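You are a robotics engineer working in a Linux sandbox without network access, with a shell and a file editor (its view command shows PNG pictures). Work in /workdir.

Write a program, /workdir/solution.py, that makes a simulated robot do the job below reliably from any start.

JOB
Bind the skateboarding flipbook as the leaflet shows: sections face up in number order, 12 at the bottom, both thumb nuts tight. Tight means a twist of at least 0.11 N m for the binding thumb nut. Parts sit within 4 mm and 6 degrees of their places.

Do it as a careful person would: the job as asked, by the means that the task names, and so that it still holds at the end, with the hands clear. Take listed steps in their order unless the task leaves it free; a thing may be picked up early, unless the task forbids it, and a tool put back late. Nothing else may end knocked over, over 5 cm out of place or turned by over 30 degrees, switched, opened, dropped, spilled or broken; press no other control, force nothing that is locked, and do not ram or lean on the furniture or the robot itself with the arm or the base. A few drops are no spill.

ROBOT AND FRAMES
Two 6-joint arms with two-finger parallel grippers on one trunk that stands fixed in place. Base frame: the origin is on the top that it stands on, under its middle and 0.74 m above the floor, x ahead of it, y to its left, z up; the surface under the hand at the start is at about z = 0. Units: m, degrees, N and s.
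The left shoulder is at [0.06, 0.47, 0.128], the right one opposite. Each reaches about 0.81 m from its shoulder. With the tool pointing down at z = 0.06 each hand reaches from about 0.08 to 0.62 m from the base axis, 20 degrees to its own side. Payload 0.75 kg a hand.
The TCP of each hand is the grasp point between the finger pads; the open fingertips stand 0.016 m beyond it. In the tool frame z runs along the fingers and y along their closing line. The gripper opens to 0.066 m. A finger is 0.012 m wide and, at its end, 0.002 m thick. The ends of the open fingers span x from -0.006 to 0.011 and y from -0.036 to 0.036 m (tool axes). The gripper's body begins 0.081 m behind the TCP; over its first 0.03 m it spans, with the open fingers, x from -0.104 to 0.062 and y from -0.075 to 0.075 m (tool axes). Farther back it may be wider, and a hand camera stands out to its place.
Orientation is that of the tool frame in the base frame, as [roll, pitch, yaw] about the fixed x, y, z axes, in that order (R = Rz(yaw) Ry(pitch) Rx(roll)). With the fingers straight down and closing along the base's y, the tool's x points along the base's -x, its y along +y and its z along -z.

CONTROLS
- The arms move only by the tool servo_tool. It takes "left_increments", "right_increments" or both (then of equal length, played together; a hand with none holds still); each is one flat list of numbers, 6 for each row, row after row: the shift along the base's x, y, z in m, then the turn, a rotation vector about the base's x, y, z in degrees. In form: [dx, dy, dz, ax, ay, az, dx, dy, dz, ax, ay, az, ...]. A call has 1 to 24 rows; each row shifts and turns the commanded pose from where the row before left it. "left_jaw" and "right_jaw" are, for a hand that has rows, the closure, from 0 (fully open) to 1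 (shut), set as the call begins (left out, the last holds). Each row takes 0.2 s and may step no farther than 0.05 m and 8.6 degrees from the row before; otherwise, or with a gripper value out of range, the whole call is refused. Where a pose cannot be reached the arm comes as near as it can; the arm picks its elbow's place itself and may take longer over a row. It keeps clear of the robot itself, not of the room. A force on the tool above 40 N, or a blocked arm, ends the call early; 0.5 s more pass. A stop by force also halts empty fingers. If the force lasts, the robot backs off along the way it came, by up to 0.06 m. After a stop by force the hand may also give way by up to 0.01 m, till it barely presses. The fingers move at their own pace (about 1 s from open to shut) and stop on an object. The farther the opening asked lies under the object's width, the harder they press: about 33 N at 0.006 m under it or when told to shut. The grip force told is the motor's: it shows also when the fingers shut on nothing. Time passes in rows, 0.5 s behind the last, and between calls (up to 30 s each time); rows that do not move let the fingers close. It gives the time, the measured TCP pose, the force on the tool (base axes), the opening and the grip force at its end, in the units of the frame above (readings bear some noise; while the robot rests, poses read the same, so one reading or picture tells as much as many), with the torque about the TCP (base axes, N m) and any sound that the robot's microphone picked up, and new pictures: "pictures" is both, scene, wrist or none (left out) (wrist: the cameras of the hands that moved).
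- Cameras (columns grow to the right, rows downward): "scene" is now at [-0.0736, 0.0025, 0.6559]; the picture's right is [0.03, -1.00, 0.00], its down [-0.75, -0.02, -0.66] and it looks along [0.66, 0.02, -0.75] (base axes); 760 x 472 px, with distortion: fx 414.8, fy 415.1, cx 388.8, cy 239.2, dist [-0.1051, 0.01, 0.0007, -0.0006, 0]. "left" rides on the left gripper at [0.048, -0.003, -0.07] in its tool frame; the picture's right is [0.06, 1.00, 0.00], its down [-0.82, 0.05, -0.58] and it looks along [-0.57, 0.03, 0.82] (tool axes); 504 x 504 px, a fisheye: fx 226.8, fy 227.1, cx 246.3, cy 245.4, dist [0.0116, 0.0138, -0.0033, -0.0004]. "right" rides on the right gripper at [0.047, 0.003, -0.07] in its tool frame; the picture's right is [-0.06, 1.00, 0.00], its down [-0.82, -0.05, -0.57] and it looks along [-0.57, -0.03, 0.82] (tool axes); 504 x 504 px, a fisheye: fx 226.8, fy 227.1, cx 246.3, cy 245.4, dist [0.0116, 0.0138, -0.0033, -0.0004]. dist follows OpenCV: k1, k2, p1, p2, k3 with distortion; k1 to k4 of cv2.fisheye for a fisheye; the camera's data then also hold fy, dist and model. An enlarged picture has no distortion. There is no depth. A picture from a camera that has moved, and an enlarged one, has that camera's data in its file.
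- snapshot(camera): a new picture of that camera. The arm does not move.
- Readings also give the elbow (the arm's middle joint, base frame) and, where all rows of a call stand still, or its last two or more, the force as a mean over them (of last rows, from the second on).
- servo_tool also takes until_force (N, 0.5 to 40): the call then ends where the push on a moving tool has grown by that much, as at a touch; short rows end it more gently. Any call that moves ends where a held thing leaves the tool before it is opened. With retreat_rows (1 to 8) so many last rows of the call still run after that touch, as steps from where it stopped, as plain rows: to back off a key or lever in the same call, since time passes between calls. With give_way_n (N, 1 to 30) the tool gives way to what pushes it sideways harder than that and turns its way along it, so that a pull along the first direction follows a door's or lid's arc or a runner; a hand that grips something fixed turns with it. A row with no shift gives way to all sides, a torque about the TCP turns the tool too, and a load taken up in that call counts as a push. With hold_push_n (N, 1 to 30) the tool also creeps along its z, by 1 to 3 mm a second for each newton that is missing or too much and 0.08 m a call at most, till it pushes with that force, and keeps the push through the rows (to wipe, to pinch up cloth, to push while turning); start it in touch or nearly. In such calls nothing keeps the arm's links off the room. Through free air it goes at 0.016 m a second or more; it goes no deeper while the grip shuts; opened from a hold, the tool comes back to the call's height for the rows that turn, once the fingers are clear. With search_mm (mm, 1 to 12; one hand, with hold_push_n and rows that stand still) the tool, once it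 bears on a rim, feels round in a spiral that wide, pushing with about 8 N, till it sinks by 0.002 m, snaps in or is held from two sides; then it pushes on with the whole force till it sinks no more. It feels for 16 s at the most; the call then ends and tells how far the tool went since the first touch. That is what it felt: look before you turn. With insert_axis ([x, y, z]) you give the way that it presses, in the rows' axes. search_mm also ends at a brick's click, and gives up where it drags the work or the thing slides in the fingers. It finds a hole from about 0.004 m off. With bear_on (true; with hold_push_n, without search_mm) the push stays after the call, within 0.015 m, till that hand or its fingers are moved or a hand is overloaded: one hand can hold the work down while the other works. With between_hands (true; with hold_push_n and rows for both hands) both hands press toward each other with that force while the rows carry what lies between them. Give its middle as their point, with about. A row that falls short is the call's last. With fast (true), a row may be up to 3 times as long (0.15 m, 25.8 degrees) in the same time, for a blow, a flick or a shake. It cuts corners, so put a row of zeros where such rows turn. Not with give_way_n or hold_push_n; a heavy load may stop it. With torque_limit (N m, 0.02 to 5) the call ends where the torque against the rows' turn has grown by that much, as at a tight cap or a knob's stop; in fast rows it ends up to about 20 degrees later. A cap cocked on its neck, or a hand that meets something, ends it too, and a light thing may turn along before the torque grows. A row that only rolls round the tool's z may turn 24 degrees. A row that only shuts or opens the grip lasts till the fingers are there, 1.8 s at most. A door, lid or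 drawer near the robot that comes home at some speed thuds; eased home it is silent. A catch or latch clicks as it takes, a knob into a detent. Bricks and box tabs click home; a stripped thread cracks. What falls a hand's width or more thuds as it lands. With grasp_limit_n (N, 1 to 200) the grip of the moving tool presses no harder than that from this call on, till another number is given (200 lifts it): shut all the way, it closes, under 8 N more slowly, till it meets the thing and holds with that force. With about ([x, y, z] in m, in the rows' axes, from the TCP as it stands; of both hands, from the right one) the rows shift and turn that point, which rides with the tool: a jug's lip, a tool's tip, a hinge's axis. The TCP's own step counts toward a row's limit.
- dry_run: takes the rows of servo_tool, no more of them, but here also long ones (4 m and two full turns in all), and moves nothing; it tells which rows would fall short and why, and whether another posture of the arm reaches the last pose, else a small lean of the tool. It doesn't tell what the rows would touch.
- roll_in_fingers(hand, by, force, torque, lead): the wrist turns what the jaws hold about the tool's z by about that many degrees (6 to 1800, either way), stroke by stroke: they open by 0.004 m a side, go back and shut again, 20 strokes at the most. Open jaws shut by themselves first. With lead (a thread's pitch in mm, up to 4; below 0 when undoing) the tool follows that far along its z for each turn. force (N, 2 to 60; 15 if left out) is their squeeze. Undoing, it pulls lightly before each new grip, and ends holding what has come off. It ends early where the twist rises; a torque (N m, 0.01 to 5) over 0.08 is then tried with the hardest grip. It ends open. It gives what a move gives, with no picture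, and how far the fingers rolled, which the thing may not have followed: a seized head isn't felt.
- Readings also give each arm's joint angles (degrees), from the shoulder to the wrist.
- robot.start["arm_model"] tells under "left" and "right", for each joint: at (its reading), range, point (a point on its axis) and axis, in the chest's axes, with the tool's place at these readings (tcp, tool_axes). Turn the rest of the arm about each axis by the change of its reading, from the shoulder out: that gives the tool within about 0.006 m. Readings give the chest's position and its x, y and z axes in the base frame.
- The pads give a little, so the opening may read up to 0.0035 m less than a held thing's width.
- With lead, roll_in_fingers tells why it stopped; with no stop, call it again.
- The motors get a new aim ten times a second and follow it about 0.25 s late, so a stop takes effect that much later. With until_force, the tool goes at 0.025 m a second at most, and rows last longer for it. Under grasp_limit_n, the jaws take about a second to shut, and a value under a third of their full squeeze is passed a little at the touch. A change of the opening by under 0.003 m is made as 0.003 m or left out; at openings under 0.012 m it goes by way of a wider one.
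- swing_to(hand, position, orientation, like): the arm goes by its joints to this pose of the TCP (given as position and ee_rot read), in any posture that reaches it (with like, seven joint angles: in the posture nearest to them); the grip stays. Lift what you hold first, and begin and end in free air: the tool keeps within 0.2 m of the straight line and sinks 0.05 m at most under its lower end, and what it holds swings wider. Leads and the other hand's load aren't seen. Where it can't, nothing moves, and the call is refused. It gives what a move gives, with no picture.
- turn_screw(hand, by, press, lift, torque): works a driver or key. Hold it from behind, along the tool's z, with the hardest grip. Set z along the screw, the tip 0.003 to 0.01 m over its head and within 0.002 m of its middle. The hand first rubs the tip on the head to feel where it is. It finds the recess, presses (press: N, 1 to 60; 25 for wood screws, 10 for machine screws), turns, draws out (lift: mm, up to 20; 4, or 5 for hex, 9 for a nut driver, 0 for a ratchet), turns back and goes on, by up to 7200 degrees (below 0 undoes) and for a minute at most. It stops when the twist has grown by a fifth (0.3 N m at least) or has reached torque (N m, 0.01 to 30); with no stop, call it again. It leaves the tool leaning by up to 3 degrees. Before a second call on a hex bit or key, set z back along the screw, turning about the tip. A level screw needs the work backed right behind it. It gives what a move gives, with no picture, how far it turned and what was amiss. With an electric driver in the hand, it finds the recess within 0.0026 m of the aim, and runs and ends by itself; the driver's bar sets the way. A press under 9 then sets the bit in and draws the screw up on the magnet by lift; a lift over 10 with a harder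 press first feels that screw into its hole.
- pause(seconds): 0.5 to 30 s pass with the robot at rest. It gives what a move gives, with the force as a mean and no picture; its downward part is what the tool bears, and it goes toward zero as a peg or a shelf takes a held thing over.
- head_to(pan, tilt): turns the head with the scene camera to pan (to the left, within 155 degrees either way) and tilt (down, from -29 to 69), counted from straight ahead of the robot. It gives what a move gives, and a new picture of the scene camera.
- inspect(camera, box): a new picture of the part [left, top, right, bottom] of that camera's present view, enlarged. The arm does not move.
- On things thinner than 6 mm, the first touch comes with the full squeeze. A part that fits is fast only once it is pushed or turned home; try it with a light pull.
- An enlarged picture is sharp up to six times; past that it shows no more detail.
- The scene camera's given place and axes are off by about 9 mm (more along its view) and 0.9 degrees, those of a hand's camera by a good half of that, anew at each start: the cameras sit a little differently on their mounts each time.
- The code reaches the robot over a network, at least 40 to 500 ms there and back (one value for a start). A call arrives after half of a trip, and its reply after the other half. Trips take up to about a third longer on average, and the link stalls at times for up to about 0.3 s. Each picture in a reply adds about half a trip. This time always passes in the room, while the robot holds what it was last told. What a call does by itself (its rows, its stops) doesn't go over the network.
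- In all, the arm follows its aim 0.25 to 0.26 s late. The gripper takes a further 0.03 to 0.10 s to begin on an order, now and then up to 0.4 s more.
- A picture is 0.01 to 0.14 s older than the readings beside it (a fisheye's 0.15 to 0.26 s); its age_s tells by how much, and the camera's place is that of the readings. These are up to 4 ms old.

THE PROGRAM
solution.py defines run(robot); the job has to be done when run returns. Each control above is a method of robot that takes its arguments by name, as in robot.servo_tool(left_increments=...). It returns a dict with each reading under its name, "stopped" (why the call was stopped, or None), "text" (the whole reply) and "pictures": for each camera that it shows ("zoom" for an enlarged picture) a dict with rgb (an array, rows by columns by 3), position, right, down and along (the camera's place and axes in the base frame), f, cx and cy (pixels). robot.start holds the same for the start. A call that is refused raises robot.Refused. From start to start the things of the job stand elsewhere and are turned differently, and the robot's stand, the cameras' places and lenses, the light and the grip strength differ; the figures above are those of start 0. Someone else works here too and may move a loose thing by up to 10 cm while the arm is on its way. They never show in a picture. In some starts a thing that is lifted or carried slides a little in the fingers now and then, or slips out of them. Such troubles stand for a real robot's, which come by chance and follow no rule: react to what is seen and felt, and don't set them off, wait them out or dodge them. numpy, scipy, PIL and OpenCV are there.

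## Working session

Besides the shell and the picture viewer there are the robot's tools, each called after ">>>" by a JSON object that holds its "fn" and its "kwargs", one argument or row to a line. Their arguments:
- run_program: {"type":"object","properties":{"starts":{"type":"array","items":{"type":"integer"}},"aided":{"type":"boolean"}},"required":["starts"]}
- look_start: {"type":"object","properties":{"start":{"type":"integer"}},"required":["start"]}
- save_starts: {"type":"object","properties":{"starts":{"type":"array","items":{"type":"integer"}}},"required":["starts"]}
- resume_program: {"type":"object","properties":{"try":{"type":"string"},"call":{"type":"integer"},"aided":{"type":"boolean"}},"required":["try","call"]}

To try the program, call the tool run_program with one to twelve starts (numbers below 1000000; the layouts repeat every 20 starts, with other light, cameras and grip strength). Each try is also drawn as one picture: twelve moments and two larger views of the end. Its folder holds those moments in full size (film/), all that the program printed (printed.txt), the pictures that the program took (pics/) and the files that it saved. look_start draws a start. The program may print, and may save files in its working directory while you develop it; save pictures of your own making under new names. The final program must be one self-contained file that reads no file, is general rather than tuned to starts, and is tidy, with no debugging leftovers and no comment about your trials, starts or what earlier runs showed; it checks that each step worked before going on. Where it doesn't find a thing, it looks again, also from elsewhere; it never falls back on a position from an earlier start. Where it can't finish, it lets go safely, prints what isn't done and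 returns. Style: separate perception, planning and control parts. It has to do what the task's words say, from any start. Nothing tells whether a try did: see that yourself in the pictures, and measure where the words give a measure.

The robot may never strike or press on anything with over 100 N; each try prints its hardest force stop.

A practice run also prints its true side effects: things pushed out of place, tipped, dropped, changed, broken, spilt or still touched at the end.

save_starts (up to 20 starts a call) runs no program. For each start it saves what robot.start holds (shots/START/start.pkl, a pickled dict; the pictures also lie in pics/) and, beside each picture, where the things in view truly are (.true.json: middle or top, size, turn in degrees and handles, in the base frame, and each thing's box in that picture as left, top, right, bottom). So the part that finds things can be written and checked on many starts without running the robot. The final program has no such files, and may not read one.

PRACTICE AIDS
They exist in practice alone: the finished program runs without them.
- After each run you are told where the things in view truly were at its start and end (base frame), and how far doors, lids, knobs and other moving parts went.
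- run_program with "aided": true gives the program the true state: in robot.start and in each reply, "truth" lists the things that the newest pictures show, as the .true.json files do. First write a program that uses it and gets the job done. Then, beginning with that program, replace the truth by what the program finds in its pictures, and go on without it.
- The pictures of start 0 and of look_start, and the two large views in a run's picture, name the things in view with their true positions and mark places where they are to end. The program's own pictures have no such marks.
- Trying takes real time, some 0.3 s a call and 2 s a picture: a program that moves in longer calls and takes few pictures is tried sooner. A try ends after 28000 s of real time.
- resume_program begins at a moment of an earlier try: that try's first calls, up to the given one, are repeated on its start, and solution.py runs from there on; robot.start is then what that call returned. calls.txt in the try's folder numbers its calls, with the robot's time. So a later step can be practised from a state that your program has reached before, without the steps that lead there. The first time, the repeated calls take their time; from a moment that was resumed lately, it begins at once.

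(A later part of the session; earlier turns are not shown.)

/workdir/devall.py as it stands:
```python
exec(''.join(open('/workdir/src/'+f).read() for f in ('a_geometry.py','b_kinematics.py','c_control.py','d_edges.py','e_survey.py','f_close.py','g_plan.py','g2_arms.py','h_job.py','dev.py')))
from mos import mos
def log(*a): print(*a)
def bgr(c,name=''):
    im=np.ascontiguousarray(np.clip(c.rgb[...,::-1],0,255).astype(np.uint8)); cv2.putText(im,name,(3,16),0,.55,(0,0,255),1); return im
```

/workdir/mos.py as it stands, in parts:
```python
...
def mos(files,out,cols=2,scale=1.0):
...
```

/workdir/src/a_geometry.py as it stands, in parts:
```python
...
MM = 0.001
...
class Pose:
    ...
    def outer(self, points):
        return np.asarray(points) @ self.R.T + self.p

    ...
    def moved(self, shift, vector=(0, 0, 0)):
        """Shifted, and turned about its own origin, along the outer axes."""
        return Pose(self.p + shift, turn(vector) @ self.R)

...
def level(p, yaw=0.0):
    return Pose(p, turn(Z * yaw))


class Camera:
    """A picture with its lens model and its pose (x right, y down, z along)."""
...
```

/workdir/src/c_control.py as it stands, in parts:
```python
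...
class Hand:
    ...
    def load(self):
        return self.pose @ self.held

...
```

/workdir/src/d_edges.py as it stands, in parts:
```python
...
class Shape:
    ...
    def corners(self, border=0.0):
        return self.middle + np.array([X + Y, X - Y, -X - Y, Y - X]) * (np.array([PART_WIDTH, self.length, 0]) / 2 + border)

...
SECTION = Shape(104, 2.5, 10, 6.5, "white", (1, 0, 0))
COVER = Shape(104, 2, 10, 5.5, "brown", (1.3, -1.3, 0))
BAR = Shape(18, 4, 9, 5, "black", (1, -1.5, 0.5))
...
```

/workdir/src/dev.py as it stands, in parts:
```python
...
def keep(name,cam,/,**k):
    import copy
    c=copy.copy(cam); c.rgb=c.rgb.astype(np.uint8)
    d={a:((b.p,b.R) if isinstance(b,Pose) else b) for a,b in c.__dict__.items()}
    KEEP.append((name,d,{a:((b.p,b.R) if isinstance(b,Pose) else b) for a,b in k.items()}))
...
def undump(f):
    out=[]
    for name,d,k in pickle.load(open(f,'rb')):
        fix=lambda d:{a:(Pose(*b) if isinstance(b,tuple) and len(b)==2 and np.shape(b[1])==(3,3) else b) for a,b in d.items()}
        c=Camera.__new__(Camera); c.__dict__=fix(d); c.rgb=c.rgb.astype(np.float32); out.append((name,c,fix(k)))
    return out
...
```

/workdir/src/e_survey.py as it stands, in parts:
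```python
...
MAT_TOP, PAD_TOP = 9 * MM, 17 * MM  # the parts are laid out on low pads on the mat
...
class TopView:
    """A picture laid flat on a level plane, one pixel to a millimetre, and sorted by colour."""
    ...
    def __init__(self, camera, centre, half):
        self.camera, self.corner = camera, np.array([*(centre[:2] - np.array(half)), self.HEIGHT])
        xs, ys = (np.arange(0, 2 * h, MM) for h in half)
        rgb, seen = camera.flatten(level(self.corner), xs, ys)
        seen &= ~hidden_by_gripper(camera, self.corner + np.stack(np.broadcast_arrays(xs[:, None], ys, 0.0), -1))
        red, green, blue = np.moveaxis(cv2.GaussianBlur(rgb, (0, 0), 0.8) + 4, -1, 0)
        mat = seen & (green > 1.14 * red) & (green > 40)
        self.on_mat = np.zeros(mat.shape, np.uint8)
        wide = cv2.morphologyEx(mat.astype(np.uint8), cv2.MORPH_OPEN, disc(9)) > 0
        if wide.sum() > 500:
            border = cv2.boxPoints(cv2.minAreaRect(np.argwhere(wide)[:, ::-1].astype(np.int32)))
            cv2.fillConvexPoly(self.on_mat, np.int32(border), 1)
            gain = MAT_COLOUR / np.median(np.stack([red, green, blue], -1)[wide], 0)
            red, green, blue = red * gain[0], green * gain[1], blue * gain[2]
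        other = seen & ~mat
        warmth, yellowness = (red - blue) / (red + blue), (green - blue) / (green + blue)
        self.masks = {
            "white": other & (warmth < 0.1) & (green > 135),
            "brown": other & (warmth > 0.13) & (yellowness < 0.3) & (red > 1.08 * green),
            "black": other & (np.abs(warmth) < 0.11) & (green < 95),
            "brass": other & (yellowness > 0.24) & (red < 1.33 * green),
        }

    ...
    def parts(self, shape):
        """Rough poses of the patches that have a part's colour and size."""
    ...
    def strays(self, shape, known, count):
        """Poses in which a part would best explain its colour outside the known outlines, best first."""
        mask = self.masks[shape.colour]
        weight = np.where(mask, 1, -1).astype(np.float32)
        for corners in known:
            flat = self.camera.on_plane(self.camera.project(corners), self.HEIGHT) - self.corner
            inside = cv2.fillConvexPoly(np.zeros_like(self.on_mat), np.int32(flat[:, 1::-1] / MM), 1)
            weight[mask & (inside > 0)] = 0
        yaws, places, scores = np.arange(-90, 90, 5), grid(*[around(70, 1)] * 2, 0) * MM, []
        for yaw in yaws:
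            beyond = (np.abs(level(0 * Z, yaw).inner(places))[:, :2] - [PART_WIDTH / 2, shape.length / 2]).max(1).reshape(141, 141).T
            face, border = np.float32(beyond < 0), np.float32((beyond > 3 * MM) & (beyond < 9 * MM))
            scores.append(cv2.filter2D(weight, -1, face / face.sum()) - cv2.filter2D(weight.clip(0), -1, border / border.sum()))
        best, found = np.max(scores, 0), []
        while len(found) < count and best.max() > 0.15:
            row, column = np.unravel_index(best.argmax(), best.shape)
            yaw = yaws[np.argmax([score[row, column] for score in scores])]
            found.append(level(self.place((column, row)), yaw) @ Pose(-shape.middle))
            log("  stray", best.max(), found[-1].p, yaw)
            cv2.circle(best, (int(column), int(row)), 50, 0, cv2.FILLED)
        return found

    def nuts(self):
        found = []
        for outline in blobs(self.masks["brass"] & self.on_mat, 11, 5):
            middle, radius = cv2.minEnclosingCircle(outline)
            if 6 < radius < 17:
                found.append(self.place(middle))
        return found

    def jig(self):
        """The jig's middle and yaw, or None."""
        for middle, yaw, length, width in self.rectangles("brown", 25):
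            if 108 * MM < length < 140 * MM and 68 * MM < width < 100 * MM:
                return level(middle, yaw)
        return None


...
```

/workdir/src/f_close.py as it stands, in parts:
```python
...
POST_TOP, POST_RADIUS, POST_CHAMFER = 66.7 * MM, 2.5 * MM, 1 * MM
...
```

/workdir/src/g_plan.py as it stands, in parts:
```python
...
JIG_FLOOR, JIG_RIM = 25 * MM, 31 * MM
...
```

```bash
cd /workdir && cat src/h_job.py
```

```text
# ---------------------------------------------------------------- the job

class Part:
    def __init__(self, name, shape, number=None):
        self.name, self.shape, self.number = name, shape, number
        self.home = self.pose = None  # as it was laid out on its pad, and where it was last

    @property
    def at_home(self):
        shift = self.pose.outer(self.shape.middle) - self.home.outer(self.shape.middle)
        return aside(shift) < 20 * MM and abs(shift[2]) < 4 * MM and self.pose.tilt < 4


class Scene:
    """What is known of the things on the table, and the looking that keeps it true."""

    def __init__(self, robot, arms):
        self.head, self.arms = Head(robot), arms
        self.loose = [Part(f"section {n}", SECTION, n) for n in reversed(NUMBERS)]  # in the order of binding
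        self.loose += [Part("front cover", COVER), Part("spine bar", BAR)]
        self.nuts, self.pads, self.jig = [], None, None
        self.posts = {}  # as each hand sees them
        self.stack_top = JIG_FLOOR

    def survey(self):
        """Finds the jig and all the parts with the head."""
        self.arms.park()
        if not any(self.read_layout(view) for view in self.head.overviews()):
            raise Unfinished("the jig and the parts aren't all to be seen")
        for part in self.loose:
            part.home = part.pose
        self.pads = np.vstack([footprint(part.home, part.shape, -5 * MM) for part in self.loose])

    def read_layout(self, view):
        head, rough = self.head, view.parts(SECTION)
        if len(rough) != len(NUMBERS):
            return False
        cameras = [head.look_closely(pose.outer(SECTION.middle)) for pose in rough]
        view = head.straighten(cameras, rough)
        better, jig = view.parts(SECTION), view.jig()
        if jig is None or len(better) != len(rough):
            return False
        poses = [head.measure(camera, min(better, key=lambda other: aside(other.p - pose.p)), SECTION, 0.01)
                 for camera, pose in zip(cameras, rough)]
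        scores = np.array([read_number(camera, pose) for camera, pose in zip(cameras, poses)])
        for found, number in zip(*linear_sum_assignment(-scores[:, ::-1])):
            self.loose[number].pose = poses[found]
        self.jig = level([*jig.outer(-SECTION.middle)[:2], POST_TOP], np.median([pose.yaw for pose in poses]))
        for part in self.loose[len(NUMBERS):]:
            found = view.parts(part.shape) or view.strays(part.shape, self.outlines(part), 1)
            if not found:
                return False
            pose = level([*found[0].p[:2], PAD_TOP + part.shape.thickness], found[0].yaw)
            part.pose = head.measure(head.look_closely(pose.outer(part.shape.middle)), pose, part.shape, 0.01)
        self.nuts = self.free_nuts(view)
        return True

    def calibrate(self, hand):
        """Learns where a hand and its camera truly are from views of the sections, and finds the posts."""
        sections = [part.pose for part in self.loose if part.shape is SECTION]
        sightings, mounts = [], []
        self.arms.park(but=hand)
        views = calibration_poses(hand, np.mean([pose.outer(SECTION.middle) for pose in sections], 0))
        for pose in views + [pose.moved([-0.02, 0.02, 0.02]) for pose in views]:
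            hand.travel(pose, rest=2)
            camera = hand.look()
            mount, agreed = locate_fingers(camera)
            if agreed > 0.8:
                mounts.append(hand.told_mount.to(mount))
            place = locate_camera(camera, sections)
            if place is not None:
                sightings.append((camera.q, place))
            if len(sightings) >= len(views) and len(mounts) > 2:
                break
        if len(sightings) < 3 or not mounts:
            raise Unfinished(f"the {hand.side} hand's camera can't be calibrated")
        hand.chain, hand.mount = fit_arm(hand, sightings, hand.told_mount.moved(*np.split(np.median(mounts, 0), 2)))
        for shift in np.array([[0, -20, 25], [10, 0, 35], [-10, -35, 45]]) * MM:
            hand.travel(grip_pose(hand, self.jig.moved(shift)), rest=2)
            self.posts[hand] = find_posts(hand.look_closely(self.jig.p), self.jig, 20 * MM)
            if self.posts[hand] is not None:
                log("posts", hand.side, self.jig.to(self.posts[hand]) / UNITS)
                return
        raise Unfinished("the posts aren't to be seen")

    def place_for(self, hand, part):
        """A part's pose on top of the stack."""
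        return self.posts[hand].moved(Z * (self.stack_top + part.shape.thickness - POST_TOP))

    def outlines(self, but):
        """The corners of the jig, the stack and the other loose parts."""
        book = [self.jig.moved(Z * (z - POST_TOP)).outer(SECTION.corners(border))
                for z, border in ((PAD_TOP, 14 * MM), (self.stack_top, 4 * MM))]
        return book + [part.pose.outer(part.shape.corners(3 * MM)) for part in self.loose if part.pose and part is not but]

    def obstacles(self, but=None):
        """Points on what is in the way of the fingers."""
        others = [footprint(part.pose, part.shape, 0) for part in self.loose if part is not but]
        book = footprint(self.jig.moved(Z * (self.stack_top - 5 * MM - POST_TOP)), SECTION, 9 * MM)
        return np.vstack([self.pads, book, footprint(self.jig, BAR, 0)] + others)

    def guesses(self, part):
        """Where a part may be: where it was last, else wherever the head sees its like."""
        yield level(part.pose.p, part.pose.yaw)
        self.arms.park()
        for view in self.head.overviews():
            for pose in view.strays(part.shape, self.outlines(part), 2):
                yield spine_ahead(self.head.look_closely(pose.outer(part.shape.middle)), pose, part.shape)
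            self.arms.park()

    def seek(self, part):
        """Finds a part anew. Returns the hand that saw it."""
        for guess in self.guesses(part):
            above = level([*guess.p[:2], POST_TOP], guess.yaw)
            try:
                hand, lean = self.arms.choose(part_grips(self.arms.hands, above, above), lambda *grip: [viewing_pose(*grip, above)])
            except Unfinished:
                continue
            self.arms.hover(hand, viewing_pose(hand, lean, above), opening=FULL_OPENING)
            heights = [5 * MM, 13 * MM, 21 * MM]
            if aside(guess.outer(part.shape.middle) - self.jig.outer(SECTION.middle)) < 100 * MM:
                heights += list(np.arange(JIG_RIM, POST_TOP + 8 * MM, 8 * MM))
            camera = hand.look()
            keep("seek", camera, guess=guess, name=part.name, heights=heights, truth=tr(part.name))
            log("SEEK", part.name, guess.outer(part.shape.middle) / MM, round(guess.yaw), tr(part.name))
            pose = seek_lying(camera, guess, part, heights)
            if pose is not None:
                part.pose = pose
                return hand
        raise Unfinished(f"the {part.name} is nowhere to be seen face up")

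    def free_nuts(self, view):
        """The tops of the nuts that lie on the mat or on the book."""
        tops = []
        for pixel in (view.camera.project(place) for place in view.nuts()):
            high = view.camera.on_plane(pixel, self.stack_top + NUT_HEIGHT / 2)
            if not (np.abs(self.jig.inner(high) - SECTION.middle) < SECTION.corners()[0] - SECTION.middle)[:2].all():
                tops.append(view.camera.on_plane(pixel, MAT_TOP + 0.7 * NUT_HEIGHT) + Z * 0.3 * NUT_HEIGHT)
            elif aside(self.jig.outer(HOLES) - high).min() > 15 * MM:
                tops.append(high + Z * (NUT_HEIGHT / 2 - BAR.thickness))
        log("nuts", np.array(tops) / MM)
        return tops

    def seek_nuts(self, hand, count):
        """Finds so many loose nuts anew: from where a hand is, else with the head."""
        camera = hand.look()
        keep("nuts", camera)
        self.nuts = self.free_nuts(TopView(camera, hand.pose.p, (0.18, 0.18)))
        if len(self.nuts) < count:
            self.arms.park()
            for view in self.head.overviews():
                self.nuts = max(self.nuts, self.free_nuts(view), key=len)
                if len(self.nuts) >= count:
                    break


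class Stacker:
    """Threads the flat parts over the posts."""

    def __init__(self, arms, scene):
        self.arms, self.scene = arms, scene

    def stack(self, part):
        scene, failed_picks = self.scene, 0
        watch.held = part.name  # dev
        for _ in range(10):
            at_home, threaded = part.at_home, False
            hand, lean = self.choose_grip(part, scene.jig if at_home else part.home, LEAN if at_home else 0, failed_picks)
            log("==", part.name, hand.side, lean, watch.n, watch.clock, "" if at_home else "STRAY")
            try:
                if not at_home:
                    failed_picks = 0 if self.bring_home(hand, lean, part, failed_picks) else failed_picks + 1
                elif self.pick(hand, lean, part):
                    threaded = self.thread(hand, part)
                else:
                    failed_picks += 1
            except Slipped:
                part.pose = hand.load
                log("SLIPPED", watch.n, part.pose.p / MM, tr(part.name))
            self.arms.let_go(hand, FULL_OPENING)
            if threaded:
                hand.hold()
                part.pose = scene.place_for(hand, part)
                camera = hand.look()
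                keep("done", camera, name=part.name, posts=scene.posts[hand], top=scene.stack_top)
                threaded = lies_in_place(camera, part.pose, part)
            if not threaded:
                log("FAILED", hand.opening, tr(part.name))
                holes = scene.posts[scene.seek(part)].inner(part.pose.outer(HOLES))
                threaded = aside(holes - HOLES).max() < 3.5 * MM and holes[:, 2].max() < -MM
            if threaded:
                log("done", tr(part.name))
                scene.loose.remove(part)
                scene.stack_top += part.shape.thickness
                return
        raise Unfinished(f"the {part.name} won't go over the posts")

    def choose_grip(self, part, goal, best_lean, skip):
        pose = level(part.pose.p, part.pose.yaw)

        def poses_of(hand, lean):
            grip, release = (grip_pose(hand, place, lean) for place in (pose, goal))
            return [aloft(grip), grip, aloft(grip), aloft(release), at_height(release, JIG_FLOOR)]

        return self.arms.choose(part_grips(self.arms.hands, pose, goal, best_lean), poses_of, skip)

    def bring_home(self, hand, lean, part, failures):
        """Lays a stray part back on its pad, where the fingers can get round it. Returns whether it was taken."""
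        stations = stray_stations(part.pose, part.shape, self.scene.obstacles(but=part))
        station = stations[failures % len(stations)]
        grip = stray_grip_pose(hand, part.pose, part.shape, station, lean)
        clear = at_height(grip, part.pose.outer(part.shape.corners())[:, 2].max() + 6 * MM)
        self.arms.hover(hand, clear.moved(Z * 20 * MM), opening=FULL_OPENING)
        hand.settle(clear, MM)
        lying = level([*part.pose.p[:2], finger_height(grip) + part.shape.thickness], part.pose.yaw)
        if not self.arms.take(hand, lying, grip, PART_WIDTH, 15):
            return False
        self.arms.let_go(hand, FULL_OPENING, part.home.moved(Z * MM) @ hand.held.inverse())
        part.pose = part.home
        return True

    def pick(self, hand, lean, part):
        """Takes a part up from its pad. Returns whether it is in the hand."""
        part.pose = level(part.pose.p, part.pose.yaw)
        self.arms.hover(hand, grip_pose(hand, part.pose, lean).moved(Z * 35 * MM), opening=FULL_OPENING)
        for look in range(4):
            camera = hand.look()
            pose = fit_lying(camera, part.pose, part.shape)
            if pose is None:
                keep("absent", camera, part=part.pose, name=part.name)
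                return False
            log("card", part.pose.to(pose) / UNITS)
            part.pose, grip = pose, grip_pose(hand, pose, lean, part.shape.grip_depth)
            clear = at_height(grip, pose.p[2] + 4 * MM)
            if np.linalg.norm(hand.miss(clear)[:3]) > 3 * MM or aside(hand.miss(clear)) > 1.8 * MM:
                hand.settle(clear, 1.2 * MM)
            else:
                break
        return part.at_home and self.arms.take(hand, part.pose, grip, PART_WIDTH, 15)

    @staticmethod
    def check_load(hand, part, closely=True):
        """Finds the held part anew in the fingers. Returns the picture, or None if it isn't found."""
        camera = hand.look_closely(hand.load.p) if closely else hand.look()
        keep("look", camera, held=hand.held, name=part.name)
        held = fit_held(camera, hand.held, part.shape) or fit_held(camera, hand.held, part.shape, 12, 36)
        hand.held = held or hand.held
        return held and camera

    def thread(self, hand, part):
        """Lowers a held part over the posts and lets it go. Returns whether it came so far."""
        scene, shape, taken = self.scene, part.shape, hand.held

        def tool_for(clearance, back=0.0):
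            return scene.posts[hand] @ Pose([0, -back, shape.thickness + clearance]) @ hand.held.inverse()

        def well_held(camera):
            return camera is not None and np.linalg.norm(taken.to(hand.held)[3:]) < 16

        if not well_held(self.check_load(hand, part, closely=False)):
            return False
        fault("carry", hand)  # dev
        self.arms.hover(hand, tool_for(20 * MM, 22 * MM))
        for _ in range(5):
            hand.approach(tool_for(5 * MM, 22 * MM))
            fault("beside", hand)  # dev
            camera = self.check_load(hand, part)
            if not well_held(camera):
                return False
            known, posts = scene.posts[hand], find_posts(camera, scene.posts[hand], 5 * MM)
            if posts is not None and abs(posts.p[2] - known.p[2]) < 3 * MM:
                log("posts", known.to(posts) / UNITS, posts.p / MM)
                scene.posts[hand] = level(posts.p + Z * 0.6 * (known.p - posts.p), posts.yaw)
            hand.travel(tool_for(14 * MM), rest=0)
            fault("over", hand)  # dev
            down = tool_for(-4.5 * MM)
            down = at_height(down, max(finger_height(down), scene.stack_top - 1.5 * MM))
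            if hand.close_in(tool_for(3 * MM), down, 0.5 * MM, 2 * MM) < np.inf:
                log("on", hand.miss(down) / UNITS, hand.reply[hand.side + "_contact_force"])
                if self.check_load(hand, part) is None:
                    return False
                sunk = scene.posts[hand].p[2] + shape.thickness - hand.load.outer(HOLES)[:, 2]
                log("sunk", sunk / MM, tr(part.name))
                if sunk.mean() > 2.3 * MM and sunk.min() > 1.8 * MM:
                    low = min(finger_height(hand.pose), max(JIG_RIM - 2 * MM, scene.stack_top))
                    hand.sink(at_height(hand.pose, low), 0)
                    hand.hold(4, opening=FULL_OPENING)
                    return True
            log("RETRY")
            hand.travel(hand.pose.moved(Z * 20 * MM), step=6 * MM)
            hand.regain_aim()
            hand.travel(tool_for(20 * MM, 22 * MM), rest=0)
        return False


class Fastener:
    """Screws the thumb nuts onto the posts."""

    def __init__(self, arms, scene):
        self.arms, self.scene = arms, scene
        self.bare = list(HOLES)  # the posts without a tight nut

    def fasten(self):
        scene, hole, hand = self.scene, self.bare[0], self.arms.hands[0]
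        watch.held = None  # dev
        for attempt in range(6):
            if scene.nuts:
                hand, mounted = self.bring_nut(scene.nuts.pop(attempt % len(scene.nuts)), hole, attempt)
                if mounted and self.tighten(hole):
                    del self.bare[0]
                    return
            scene.seek_nuts(hand, len(self.bare))
        raise Unfinished("no nut could be set on a post")

    @staticmethod
    def see_nut(hand, guess, reach=6, rise=4.5, tilt=10):
        camera = hand.look_closely(guess.p, 60)
        keep("nut", camera, guess=guess)
        return fit_nut(camera, guess, reach, rise, tilt)

    def bring_nut(self, top, hole, attempt):
        """Takes a nut to a post. Returns the hand, and whether the nut left it there."""
        scene, post = self.scene, self.scene.jig.outer(hole)
        obstacles = np.vstack([scene.obstacles()] + [nut + grid(*[around(8, 8)] * 2, 0) * MM for nut in scene.nuts])
        choices = nut_grips(self.arms.hands, top, post, obstacles[obstacles[:, 2] > top[2] - NUT_HEIGHT + 2 * MM])

        def poses_of(hand, axes):
            grip, release = (nut_grip_pose(place, axes) for place in (top, post + Z * NUT_HEIGHT))
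            return [aloft(grip), grip, aloft(grip), aloft(release), release]

        hand, axes = self.arms.choose(choices, poses_of, attempt // 2)
        log("== nut", hand.side, axes[:, 0], watch.n, watch.clock)
        try:
            mounted = self.pick(hand, axes, top, 9 if attempt else 0.5) and self.set_on_post(hand, hole)
        except Slipped:
            log("SLIPPED", watch.n, watch.nuts)
            mounted = aside(hand.load.p - post) < 10 * MM
        self.arms.let_go(hand, NUT_OPENING)
        return hand, mounted

    def pick(self, hand, axes, top, rise):
        """Takes a nut up whose height is known to within so many millimetres. Returns whether it is in the hand."""
        self.arms.hover(hand, nut_grip_pose(top, axes).moved(Z * 30 * MM), opening=NUT_OPENING + 4 * MM)
        for reach in (12, 3, 3, 3):
            nut = self.see_nut(hand, level(top), reach, min(rise, reach), 0.3)
            if nut is None:
                return False
            top, grip = nut.p, nut_grip_pose(nut.p, axes)
            clear = at_height(grip, top[2] + 4 * MM)
            if np.linalg.norm(hand.miss(clear)[:3]) > 3 * MM or aside(hand.miss(clear)) > 1.3 * MM:
                hand.settle(clear, 0.8 * MM)
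            else:
                break
        return self.arms.take(hand, nut, grip, NUT_WIDTH, 20)

    def check_load(self, hand):
        """Finds the held nut anew in the fingers. Returns whether it is found."""
        nut = self.see_nut(hand, hand.load) or self.see_nut(hand, hand.load, 9, 9, 25)
        hand.held = hand.pose.inverse() @ nut if nut else hand.held
        return nut is not None

    def set_on_post(self, hand, hole):
        """Sets the held nut on a post, whose thread catches it, and lets go. Returns whether it came so far."""
        post = self.scene.posts[hand].outer(hole)

        def tool_for(clearance, back=0.0):
            tool = level(post + Z * (NUT_HEIGHT + clearance), hand.load.yaw) @ hand.held.inverse()
            return tool.moved(-back * unit(tool.R[:, 0] * [1, 1, 0]))

        if not self.check_load(hand):
            return False
        fault("nut carry", hand)  # dev
        self.arms.hover(hand, tool_for(22 * MM, 20 * MM))
        for back, clearance in np.array([[20, 8], [26, 14], [20, 8], [16, 20]]) * MM:
            hand.approach(tool_for(clearance, back))
            fault("nut beside", hand)  # dev
            camera = hand.look_closely(post, 90)
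            keep("post", camera, post=level(post))
            tip = find_post(camera, post, 5 * MM)
            log("post", tip is not None and (tip - post) / MM)
            if not self.check_load(hand):
                return False
            if tip is None:
                continue
            post = tip
            hand.travel(tool_for(22 * MM), rest=0)
            over = tool_for(8 * MM)
            if hand.close_in(over, over.moved(-Z * 7.5 * MM), 0.5 * MM, 0) < np.inf:
                log("on", hand.miss(over.moved(-Z * 8 * MM)) / UNITS, watch.nuts)
                hand.play([hand.aim + 0.8 * PRESS] * 4)
                log("pressed", hand.miss(over.moved(-Z * 8 * MM)) / UNITS, watch.nuts)
                hand.play([hand.aim - 0.8 * PRESS] * 2)
                hand.hold(2, opening=NUT_OPENING)
                return True
        return False

    def tighten(self, hole):
        """Turns the nut on a post down till two strokes in a row find it tight. Returns False if there is none."""
        def top_for(hand):
            return self.scene.posts[hand].outer(hole) + Z * NUT_HEIGHT

        def poses_of(hand):
            grip = driving_pose(hand, top_for(hand))
            return [aloft(grip), grip.moved(-Z * 5 * MM)]

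        hands = sorted(self.arms.hands, key=lambda hand: -reach_to_spare(hand, poses_of(hand)))
        hand, = self.arms.choose([(hand,) for hand in hands], poses_of)
        driver, top, tops, unseen = NutDriver(hand), top_for(hand), [], 0
        self.arms.hover(hand, driving_pose(hand, top).moved(Z * 22 * MM), opening=NUT_OPENING)
        for _ in range(45):
            nut = self.see_nut(hand, level(top))
            unseen = unseen + 1 if nut is None else 0
            if unseen > 2:
                return False
            if nut is None:
                hand.travel(driving_pose(hand, top).moved(np.array([0, 0, 22]) * MM + (-1) ** unseen * 6 * MM * np.ones(3)), rest=2)
                continue
            if driver.stops > 1 and nut.tilt < 2.5:
                log("TWIST", watch.nuts, tr("spine bar"))
                return True
            if nut.tilt < 2.5 or not tops:
                tops.append(nut.p)
            top = np.r_[np.median(tops[-5:], 0)[:2], np.median(tops[-3:], 0)[2]]
            driver.stroke(top)
        raise Unfinished("a nut doesn't come tight")


def run(robot):
    watch(robot)  # dev
    arms = Arms(robot)
    scene = Scene(robot, arms)
    stacker, fastener = Stacker(arms, scene), Fastener(arms, scene)
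    try:
        scene.survey()
        for hand in arms.hands:
            scene.calibrate(hand)
        while scene.loose:
            save_state(arms, scene, fastener)  # dev
            stacker.stack(scene.loose[0])
        while fastener.bare:
            save_state(arms, scene, fastener)  # dev
            fastener.fasten()
    except (Unfinished, robot.Refused) as error:
        missing = [part.name for part in scene.loose] + ["thumb nut"] * len(fastener.bare)
        print(f"Stopped: {error}. Not bound: {', '.join(missing)}.")
        for hand in arms.hands:
            if hand.held_width:
                arms.let_go(hand, min(hand.held_width + 10 * MM, FULL_OPENING))
    finally:  # dev
        dump()  # dev
    arms.park()
```

```bash
cd /workdir && nproc && free -g | head -2 && ls runs | tail -30 && ls shots | head -30 && ls shots/0 shots/0/pics && cat > o1.py <<'E'
exec(open('devall.py').read())
import pickle,json,glob
for s in range(20):
    st=pickle.load(open(f'shots/{s}/start.pkl','rb'))
    cam=Camera(st['pictures']['scene'])
    v=TopView(cam,[0.36,0],(0.3,0.56))
    print(s,len(v.parts(SECTION)),len(v.parts(COVER)),len(v.parts(BAR)),len(v.nuts()),v.jig() is not None)
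E
python o1.py
```

```text
2
               total        used        free      shared  buff/cache   available
Mem:               3           0           3           0           0           3
013_start2
013_start3
013_start4
013_start5
013_start6
013_start7
014_start7
015_start0
016_start0
017_start0
018_start0
019_start0
020_start0
021_start0
022_start0
023_start0
024_start0
025_start0
026_start42
026_start43
026_start46
026_start47
026_start49
026_start50
026_start51
026_start52
026_start53
026_start56
026_start57
026_start59
0
1
10
11
12
13
14
15
16
17
18
19
2
3
4
5
6
7
8
9
shots/0:
pics
start.pkl

shots/0/pics:
000_left.json
000_left.png
000_left.true.json
000_right.json
000_right.png
000_right.true.json
000_scene.json
000_scene.png
000_scene.true.json
0 12 1 1 2 True
1 12 1 1 2 True
2 12 1 1 2 True
3 12 1 1 2 True
4 12 1 2 2 True
5 12 1 1 2 True
6 12 1 2 2 True
7 12 1 1 2 True
8 12 1 1 2 True
9 12 1 1 2 True
10 12 1 2 2 True
11 12 1 2 2 True
12 12 1 1 2 True
13 12 1 1 2 True
14 12 1 1 2 True
15 12 1 1 2 True
16 12 1 2 2 True
17 12 1 1 2 True
18 12 1 2 2 True
19 12 1 1 2 True
```

```bash
cd /workdir && cat > o2.py <<'E'
exec(open('devall.py').read())
import glob,collections,time
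for r in sorted(glob.glob('runs/026_*')):
    K=undump(r+'/keep.pkl')
    print(r,dict(collections.Counter(k[0] for k in K)))
    for n,c,k in K:
        if n=='overview':
            v=TopView(c,[0.36,0],(0.3,0.56))
            print('   ',len(v.parts(SECTION)),len(v.parts(COVER)),len(v.parts(BAR)),len(v.nuts()),v.jig() is not None)
    del K
E
python o2.py; ls runs/026_start42; du -sh runs; df -h /workdir | tail -1
```

```text
runs/026_start42 {'lifted': 14, 'look': 28, 'done': 14, 'nut': 30, 'post': 2}
runs/026_start43 {'lifted': 14, 'look': 28, 'done': 14, 'nut': 28, 'post': 2}
runs/026_start46 {'lifted': 14, 'look': 29, 'done': 14, 'nut': 30, 'post': 2}
runs/026_start47 {'lifted': 14, 'look': 28, 'done': 14, 'nut': 28, 'post': 2}
runs/026_start49 {'lifted': 14, 'look': 30, 'done': 14, 'nut': 30, 'post': 2}
runs/026_start50 {'lifted': 12, 'look': 24, 'done': 12, 'lost': 1}
runs/026_start51 {'lifted': 14, 'look': 28, 'done': 14, 'nut': 26, 'post': 2}
runs/026_start52 {'lifted': 1, 'look': 2, 'done': 1, 'lost': 1}
runs/026_start53 {'lifted': 5, 'look': 11, 'done': 4, 'lost': 1}
runs/026_start56 {'lifted': 5, 'look': 13, 'done': 5, 'lost': 1}
runs/026_start57 {'lifted': 14, 'look': 30, 'done': 14, 'nut': 29, 'post': 2}
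runs/026_start59 {'lifted': 14, 'look': 32, 'done': 14, 'nut': 31, 'post': 2}
calls.txt
film
film.png
keep.pkl
log.txt
pics
printed.txt
solution.py
state.txt
2.5G	runs
/dev/vda        252G  4.0G   78G   5% /
```

```bash
cd /workdir && ls runs/026_start42/pics | head; ls runs/026_start42/pics | wc -l; cat > o3.py <<'E'
exec(open('devall.py').read())
import glob,json
from PIL import Image
def load(f):
    d=json.load(open(f[:-4]+'.json')); d['rgb']=np.array(Image.open(f).convert('RGB')); return Camera(d)
for r in sorted(glob.glob('runs/026_*')+glob.glob('runs/013_*')):
    fs=sorted(glob.glob(r+'/pics/*scene.png'))
    for f in fs[1:2]:
        c=load(f)
        v=TopView(c,[0.36,0],(0.3,0.56))
        print(f,len(fs),len(v.parts(SECTION)),len(v.parts(COVER)),[np.round(p.p[:2]*1e3) for p in v.parts(BAR)],len(v.nuts()),v.jig() is not None)
E
python o3.py
```

```text
000_left.json
000_left.png
000_right.json
000_right.png
000_scene.json
000_scene.png
006_scene.json
006_scene.png
007_zoom.json
007_zoom.png
300
runs/013_start0/pics/004_scene.png 2 12 1 [array([418.,   1.])] 2 True
runs/013_start1/pics/004_scene.png 2 12 1 [array([411.,   9.])] 2 True
runs/013_start2/pics/004_scene.png 2 12 1 [array([396.,  57.])] 2 True
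runs/013_start3/pics/004_scene.png 2 12 1 [array([418.,  26.])] 2 True
runs/013_start4/pics/004_scene.png 2 12 1 [array([393., -10.])] 2 True
runs/013_start5/pics/004_scene.png 2 12 1 [array([378.,   8.])] 2 True
runs/013_start6/pics/004_scene.png 2 12 1 [array([406.,  20.])] 2 True
runs/013_start7/pics/004_scene.png 2 12 1 [array([314.,  54.])] 2 True
runs/026_start42/pics/006_scene.png 2 12 1 [array([404.,  41.])] 2 True
runs/026_start43/pics/006_scene.png 2 12 1 [array([418.,  -3.])] 2 True
runs/026_start46/pics/006_scene.png 2 12 1 [] 2 True
runs/026_start47/pics/007_scene.png 2 12 1 [array([286.,  51.])] 2 True
runs/026_start49/pics/006_scene.png 2 12 1 [array([436.,   2.])] 2 True
runs/026_start50/pics/006_scene.png 2 12 1 [array([398.,  -4.])] 2 True
runs/026_start51/pics/006_scene.png 2 12 1 [array([398.,  17.])] 2 True
runs/026_start52/pics/006_scene.png 2 12 1 [array([354.,   4.])] 2 True
runs/026_start53/pics/006_scene.png 2 12 1 [array([421.,  -6.])] 2 True
runs/026_start56/pics/006_scene.png 2 12 1 [array([356.,  98.])] 2 True
runs/026_start57/pics/006_scene.png 2 12 1 [array([416.,  97.])] 2 True
runs/026_start59/pics/006_scene.png 2 12 1 [array([364.,  48.])] 2 True
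```

```bash
cd /workdir && cat > o4.py <<'E'
exec(open('devall.py').read())
import glob,json,time
from PIL import Image
def load(f):
    d=json.load(open(f[:-4]+'.json')); d['rgb']=np.array(Image.open(f).convert('RGB')); return Camera(d)
def log(*a): pass
ims=[]
for r in sorted(glob.glob('runs/026_*')):
    f=sorted(glob.glob(r+'/pics/*scene.png'))[1]
    c=load(f)
    v=TopView(c,[0.36,0],(0.3,0.56))
    S=v.parts(SECTION); C=v.parts(COVER); j=v.jig()
    jig=level([*j.outer(-SECTION.middle)[:2], POST_TOP], np.median([p.yaw for p in S]))
    book=[jig.moved(Z*(z-POST_TOP)).outer(SECTION.corners(b)) for z,b in ((PAD_TOP,14*MM),(JIG_FLOOR,4*MM))]
    t=time.process_time()
    b=v.strays(BAR,book+[p.outer(SECTION.corners(3*MM)) for p in S+C],2)
    cv=v.strays(COVER,book+[p.outer(SECTION.corners(3*MM)) for p in S],2)
    s=v.strays(SECTION,book+[p.outer(SECTION.corners(3*MM)) for p in S[1:]+C],2)
    f=lambda L,sh:[(np.round(p.outer(sh.middle)[:2]*1e3).tolist(),round(p.yaw)) for p in L]
    print(r,round(time.process_time()-t,1),'\n bar',f(v.parts(BAR),BAR),f(b,BAR),'\n cov',f(C,COVER),f(cv,COVER),'\n sec',f(S[:1],SECTION),f(s,SECTION))
    if '46' in r or '42' in r:
        ims.append(bgr(c)); m=np.dstack([v.masks[k] for k in ('black','white','brown')]).astype(np.uint8)*200+v.on_mat[...,None]*40; ims.append(cv2.resize(m[::-1,::-1],(760,472)))
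mos(ims,'pics/a.png',2,1)
E
python o4.py
```

```text
runs/026_start42 3.7 
 bar [([404.0, 41.0], 0)] [([404.0, 41.0], 0), ([421.0, 544.0], 50)] 
 cov [([487.0, -15.0], 0)] [([487.0, -15.0], 0), ([649.0, -216.0], -90)] 
 sec [([491.0, 290.0], 0)] [([490.0, 287.0], 0), ([593.0, 124.0], 0)]
runs/026_start43 3.7 
 bar [([418.0, -3.0], 0)] [([534.0, -550.0], -35), ([74.0, 465.0], -15)] 
 cov [([500.0, -58.0], -1)] [([501.0, -58.0], 0), ([409.0, -451.0], -90)] 
 sec [([506.0, 248.0], -1)] [([506.0, 247.0], 0), ([613.0, -230.0], 0)]
runs/026_start46 3.9 
 bar [] [([523.0, 549.0], 35), ([548.0, -538.0], -30)] 
 cov [([498.0, -42.0], 1)] [([498.0, -43.0], 0)] 
 sec [([502.0, -349.0], 0)] [([502.0, -347.0], 0), ([598.0, 122.0], 0)]
runs/026_start47 3.8 
 bar [([286.0, 51.0], 2)] [([286.0, 50.0], 0), ([385.0, 546.0], 50)] 
 cov [([368.0, -2.0], 0)] [([368.0, -3.0], 0), ([592.0, -369.0], 70)] 
 sec [([376.0, -301.0], 1)] [([376.0, -302.0], 0), ([474.0, -247.0], 0)]
runs/026_start49 3.7 
 bar [([436.0, 2.0], 0)] [([436.0, 2.0], 0), ([156.0, 506.0], -90)] 
 cov [([524.0, -55.0], 0)] [([524.0, -56.0], 0), ([389.0, -470.0], -90)] 
 sec [([527.0, 267.0], 0)] [([527.0, 267.0], 0), ([659.0, 176.0], -90)]
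runs/026_start50 3.7 
 bar [([398.0, -4.0], 0)] [([398.0, -4.0], 0), ([401.0, 544.0], 55)] 
 cov [([481.0, -58.0], 0)] [([481.0, -59.0], 0), ([658.0, -293.0], -90)] 
 sec [([485.0, -363.0], 0)] [([484.0, -363.0], 0), ([60.0, -227.0], 0)]
runs/026_start51 3.7 
 bar [([398.0, 17.0], 0)] [([397.0, 18.0], 0), ([391.0, -559.0], -90)] 
 cov [([482.0, -37.0], 0)] [([483.0, -37.0], 0), ([282.0, -559.0], 0)] 
 sec [([484.0, 272.0], 0)] [([485.0, 271.0], 0), ([604.0, 143.0], -80)]
runs/026_start52 3.7 
 bar [([354.0, 4.0], 0)] [([353.0, 5.0], 0), ([531.0, 550.0], 30)] 
 cov [([436.0, -51.0], -1)] [([436.0, -51.0], 0), ([659.0, -310.0], -90)] 
 sec [([443.0, 258.0], -1)] [([442.0, 256.0], 0), ([548.0, -209.0], 0)]
runs/026_start53 3.6 
 bar [([421.0, -6.0], 2)] [([417.0, 559.0], -90), ([421.0, -6.0], 0)] 
 cov [([507.0, -61.0], 1)] [([507.0, -61.0], 0), ([659.0, -560.0], 0)] 
 sec [([514.0, -373.0], 1)] [([514.0, -372.0], 0), ([594.0, 56.0], 0)]
runs/026_start56 3.7 
 bar [([356.0, 98.0], 0)] [([356.0, 98.0], 0), ([415.0, 544.0], 50)] 
 cov [([439.0, 43.0], 0)] [([439.0, 42.0], 0), ([275.0, -560.0], 0)] 
 sec [([441.0, 343.0], 0)] [([443.0, 344.0], 0), ([548.0, -189.0], 0)]
runs/026_start57 3.5 
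 bar [([416.0, 97.0], 0)] [([423.0, 544.0], 50), ([651.0, 10.0], 70)] 
 cov [([501.0, 43.0], 1)] [([501.0, 43.0], 0), ([60.0, 96.0], 0)] 
 sec [([508.0, -264.0], 1)] [([507.0, -262.0], 0), ([596.0, -74.0], 0)]
runs/026_start59 3.5 
 bar [([364.0, 48.0], 0)] [([405.0, 559.0], -90), ([364.0, 48.0], 0)] 
 cov [([450.0, -7.0], 1)] [([450.0, -7.0], 0), ([659.0, -425.0], 0)] 
 sec [([455.0, -319.0], 1)] [([455.0, -318.0], 0), ([546.0, -184.0], 0)]
```

View /workdir/pics/a.png

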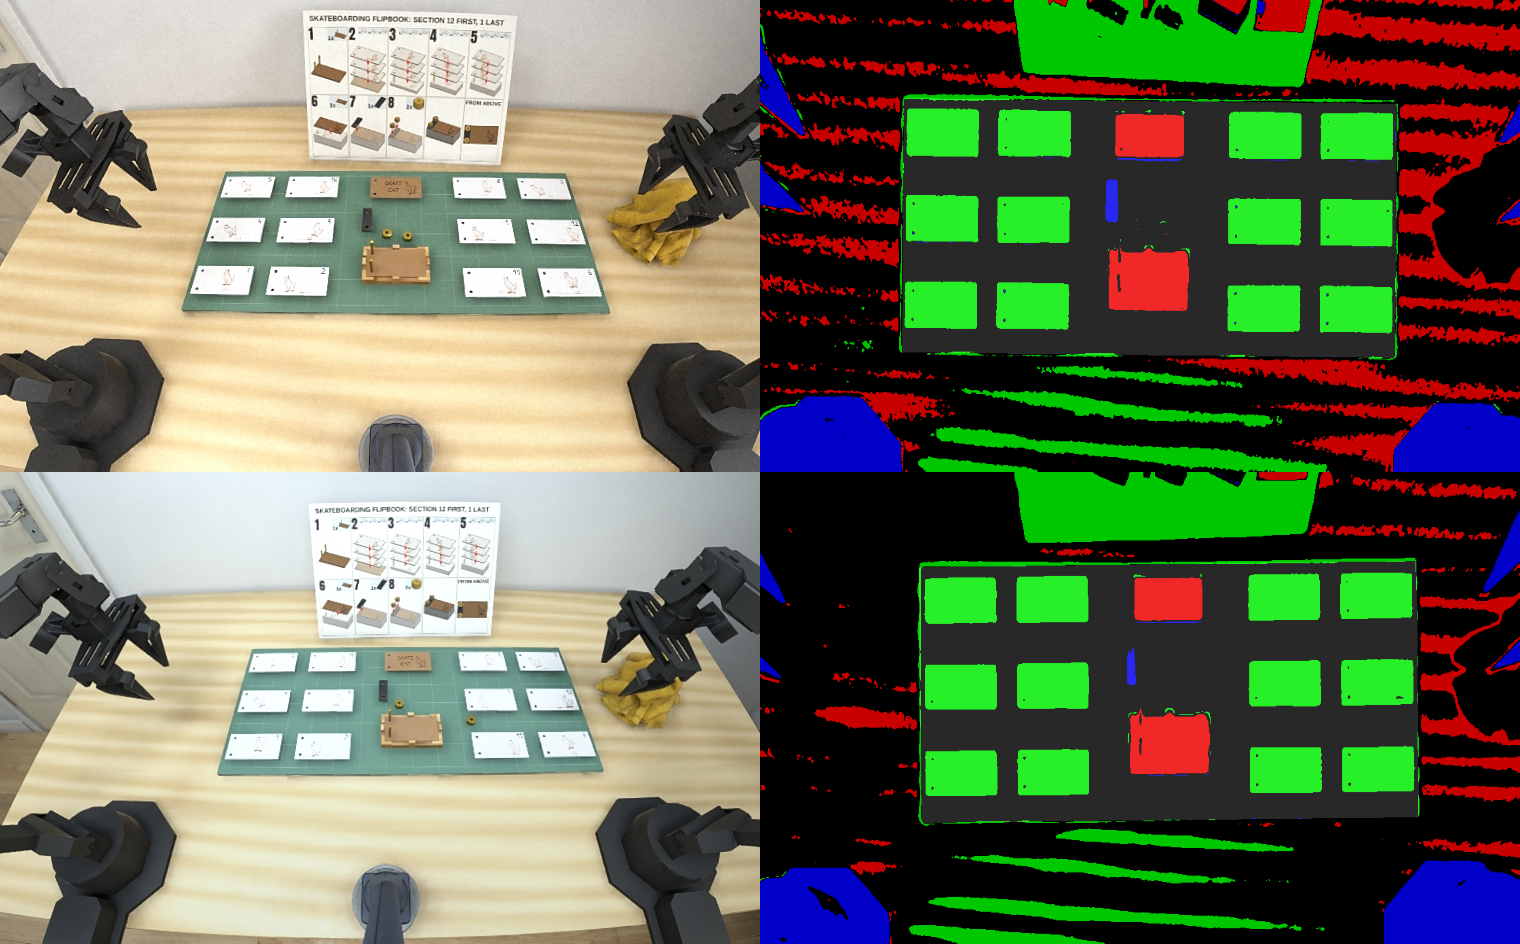

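```bash
cd /workdir && python - <<'E'
import re
p='src/e_survey.py'; s=open(p).read()
s=s.replace('''"black": other & (np.abs(warmth) < 0.11) & (green < 95),''','''"black": seen & (green < 1.24 * red) & (np.abs(warmth) < 0.11) & (green < 95),''')
s=s.replace('''        best, found = np.max(scores, 0), []
''','''        best, found = np.max(scores, 0) - 0.4 * (self.on_mat == 0), []
        best[np.maximum.accumulate(self.on_mat[::-1].max(1))[::-1] == 0] = 0  # the leaflet stands behind the mat
''')
open(p,'w').write(s)
E
python o4.py | grep -v '^runs' | cut -c1-150; python o1.py | tr '\n' ';'
```

```text
 bar [([404.0, 40.0], 0)] [([404.0, 41.0], 0), ([421.0, 544.0], 50)] 
 cov [([487.0, -15.0], 0)] [([487.0, -15.0], 0)] 
 sec [([491.0, 290.0], 0)] [([490.0, 287.0], 0)]
 bar [([419.0, -3.0], 0)] [([419.0, -3.0], 0), ([534.0, -550.0], -35)] 
 cov [([500.0, -58.0], -1)] [([501.0, -58.0], 0), ([409.0, -451.0], -90)] 
 sec [([506.0, 248.0], -1)] [([506.0, 247.0], 0)]
 bar [([414.0, 12.0], 0)] [([414.0, 12.0], 0), ([523.0, 549.0], 35)] 
 cov [([498.0, -42.0], 1)] [([498.0, -43.0], 0)] 
 sec [([502.0, -349.0], 0)] [([502.0, -347.0], 0)]
 bar [([287.0, 51.0], 2)] [([287.0, 51.0], 0), ([385.0, 546.0], 50)] 
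 cov [([368.0, -2.0], 0)] [([368.0, -3.0], 0)] 
 sec [([376.0, -301.0], 1)] [([376.0, -302.0], 0)]
 bar [([436.0, 3.0], 0)] [([435.0, 2.0], 0)] 
 cov [([524.0, -55.0], 0)] [([524.0, -56.0], 0)] 
 sec [([527.0, 267.0], 0)] [([527.0, 267.0], 0)]
 bar [([398.0, -4.0], 0)] [([399.0, -4.0], 0), ([401.0, 544.0], 55)] 
 cov [([481.0, -58.0], 0)] [([481.0, -59.0], 0)] 
 sec [([485.0, -363.0], 0)] [([484.0, -363.0], 0), ([60.0, -227.0], 0)]
 bar [([398.0, 17.0], 0)] [([397.0, 18.0], 0), ([391.0, -559.0], -90)] 
 cov [([482.0, -37.0], 0)] [([483.0, -37.0], 0)] 
 sec [([484.0, 272.0], 0)] [([485.0, 271.0], 0)]
 bar [([354.0, 5.0], 0)] [([354.0, 5.0], 0), ([392.0, -559.0], -90)] 
 cov [([436.0, -51.0], -1)] [([436.0, -51.0], 0)] 
 sec [([443.0, 258.0], -1)] [([442.0, 256.0], 0)]
 bar [([422.0, -6.0], 0)] [([421.0, -6.0], 0), ([417.0, 559.0], -90)] 
 cov [([507.0, -61.0], 1)] [([507.0, -61.0], 0)] 
 sec [([514.0, -373.0], 1)] [([514.0, -372.0], 0)]
 bar [([357.0, 98.0], 0)] [([357.0, 98.0], 0), ([415.0, 544.0], 50)] 
 cov [([439.0, 43.0], 0)] [([439.0, 42.0], 0), ([275.0, -560.0], 0)] 
 sec [([441.0, 343.0], 0)] [([443.0, 344.0], 0)]
 bar [([416.0, 97.0], 0)] [([416.0, 97.0], 0), ([423.0, 544.0], 50)] 
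 cov [([501.0, 43.0], 1)] [([501.0, 43.0], 0), ([60.0, 96.0], 0)] 
 sec [([508.0, -264.0], 1)] [([507.0, -262.0], 0)]
 bar [([364.0, 48.0], 0)] [([364.0, 48.0], 0), ([405.0, 559.0], -90)] 
 cov [([450.0, -7.0], 1)] [([450.0, -7.0], 0)] 
 sec [([455.0, -319.0], 1)] [([455.0, -318.0], 0)]
0 12 1 1 2 True;1 12 1 1 2 True;2 12 1 1 2 True;3 12 1 1 2 True;4 12 1 2 2 True;5 12 1 1 2 True;6 12 1 1 2 True;7 12 1 1 2 True;8 12 1 1 2 True;9 12 1 1 2 True;10 12 1 2 2 True;11 12 1 2 2 True;12 12 1 1 2 True;13 12 1 1 2 True;14 12 1 1 2 True;15 12 1 1 2 True;16 12 1 2 2 True;17 12 1 1 2 True;18 12 1 2 2 True;19 12 1 1 2 True;
```

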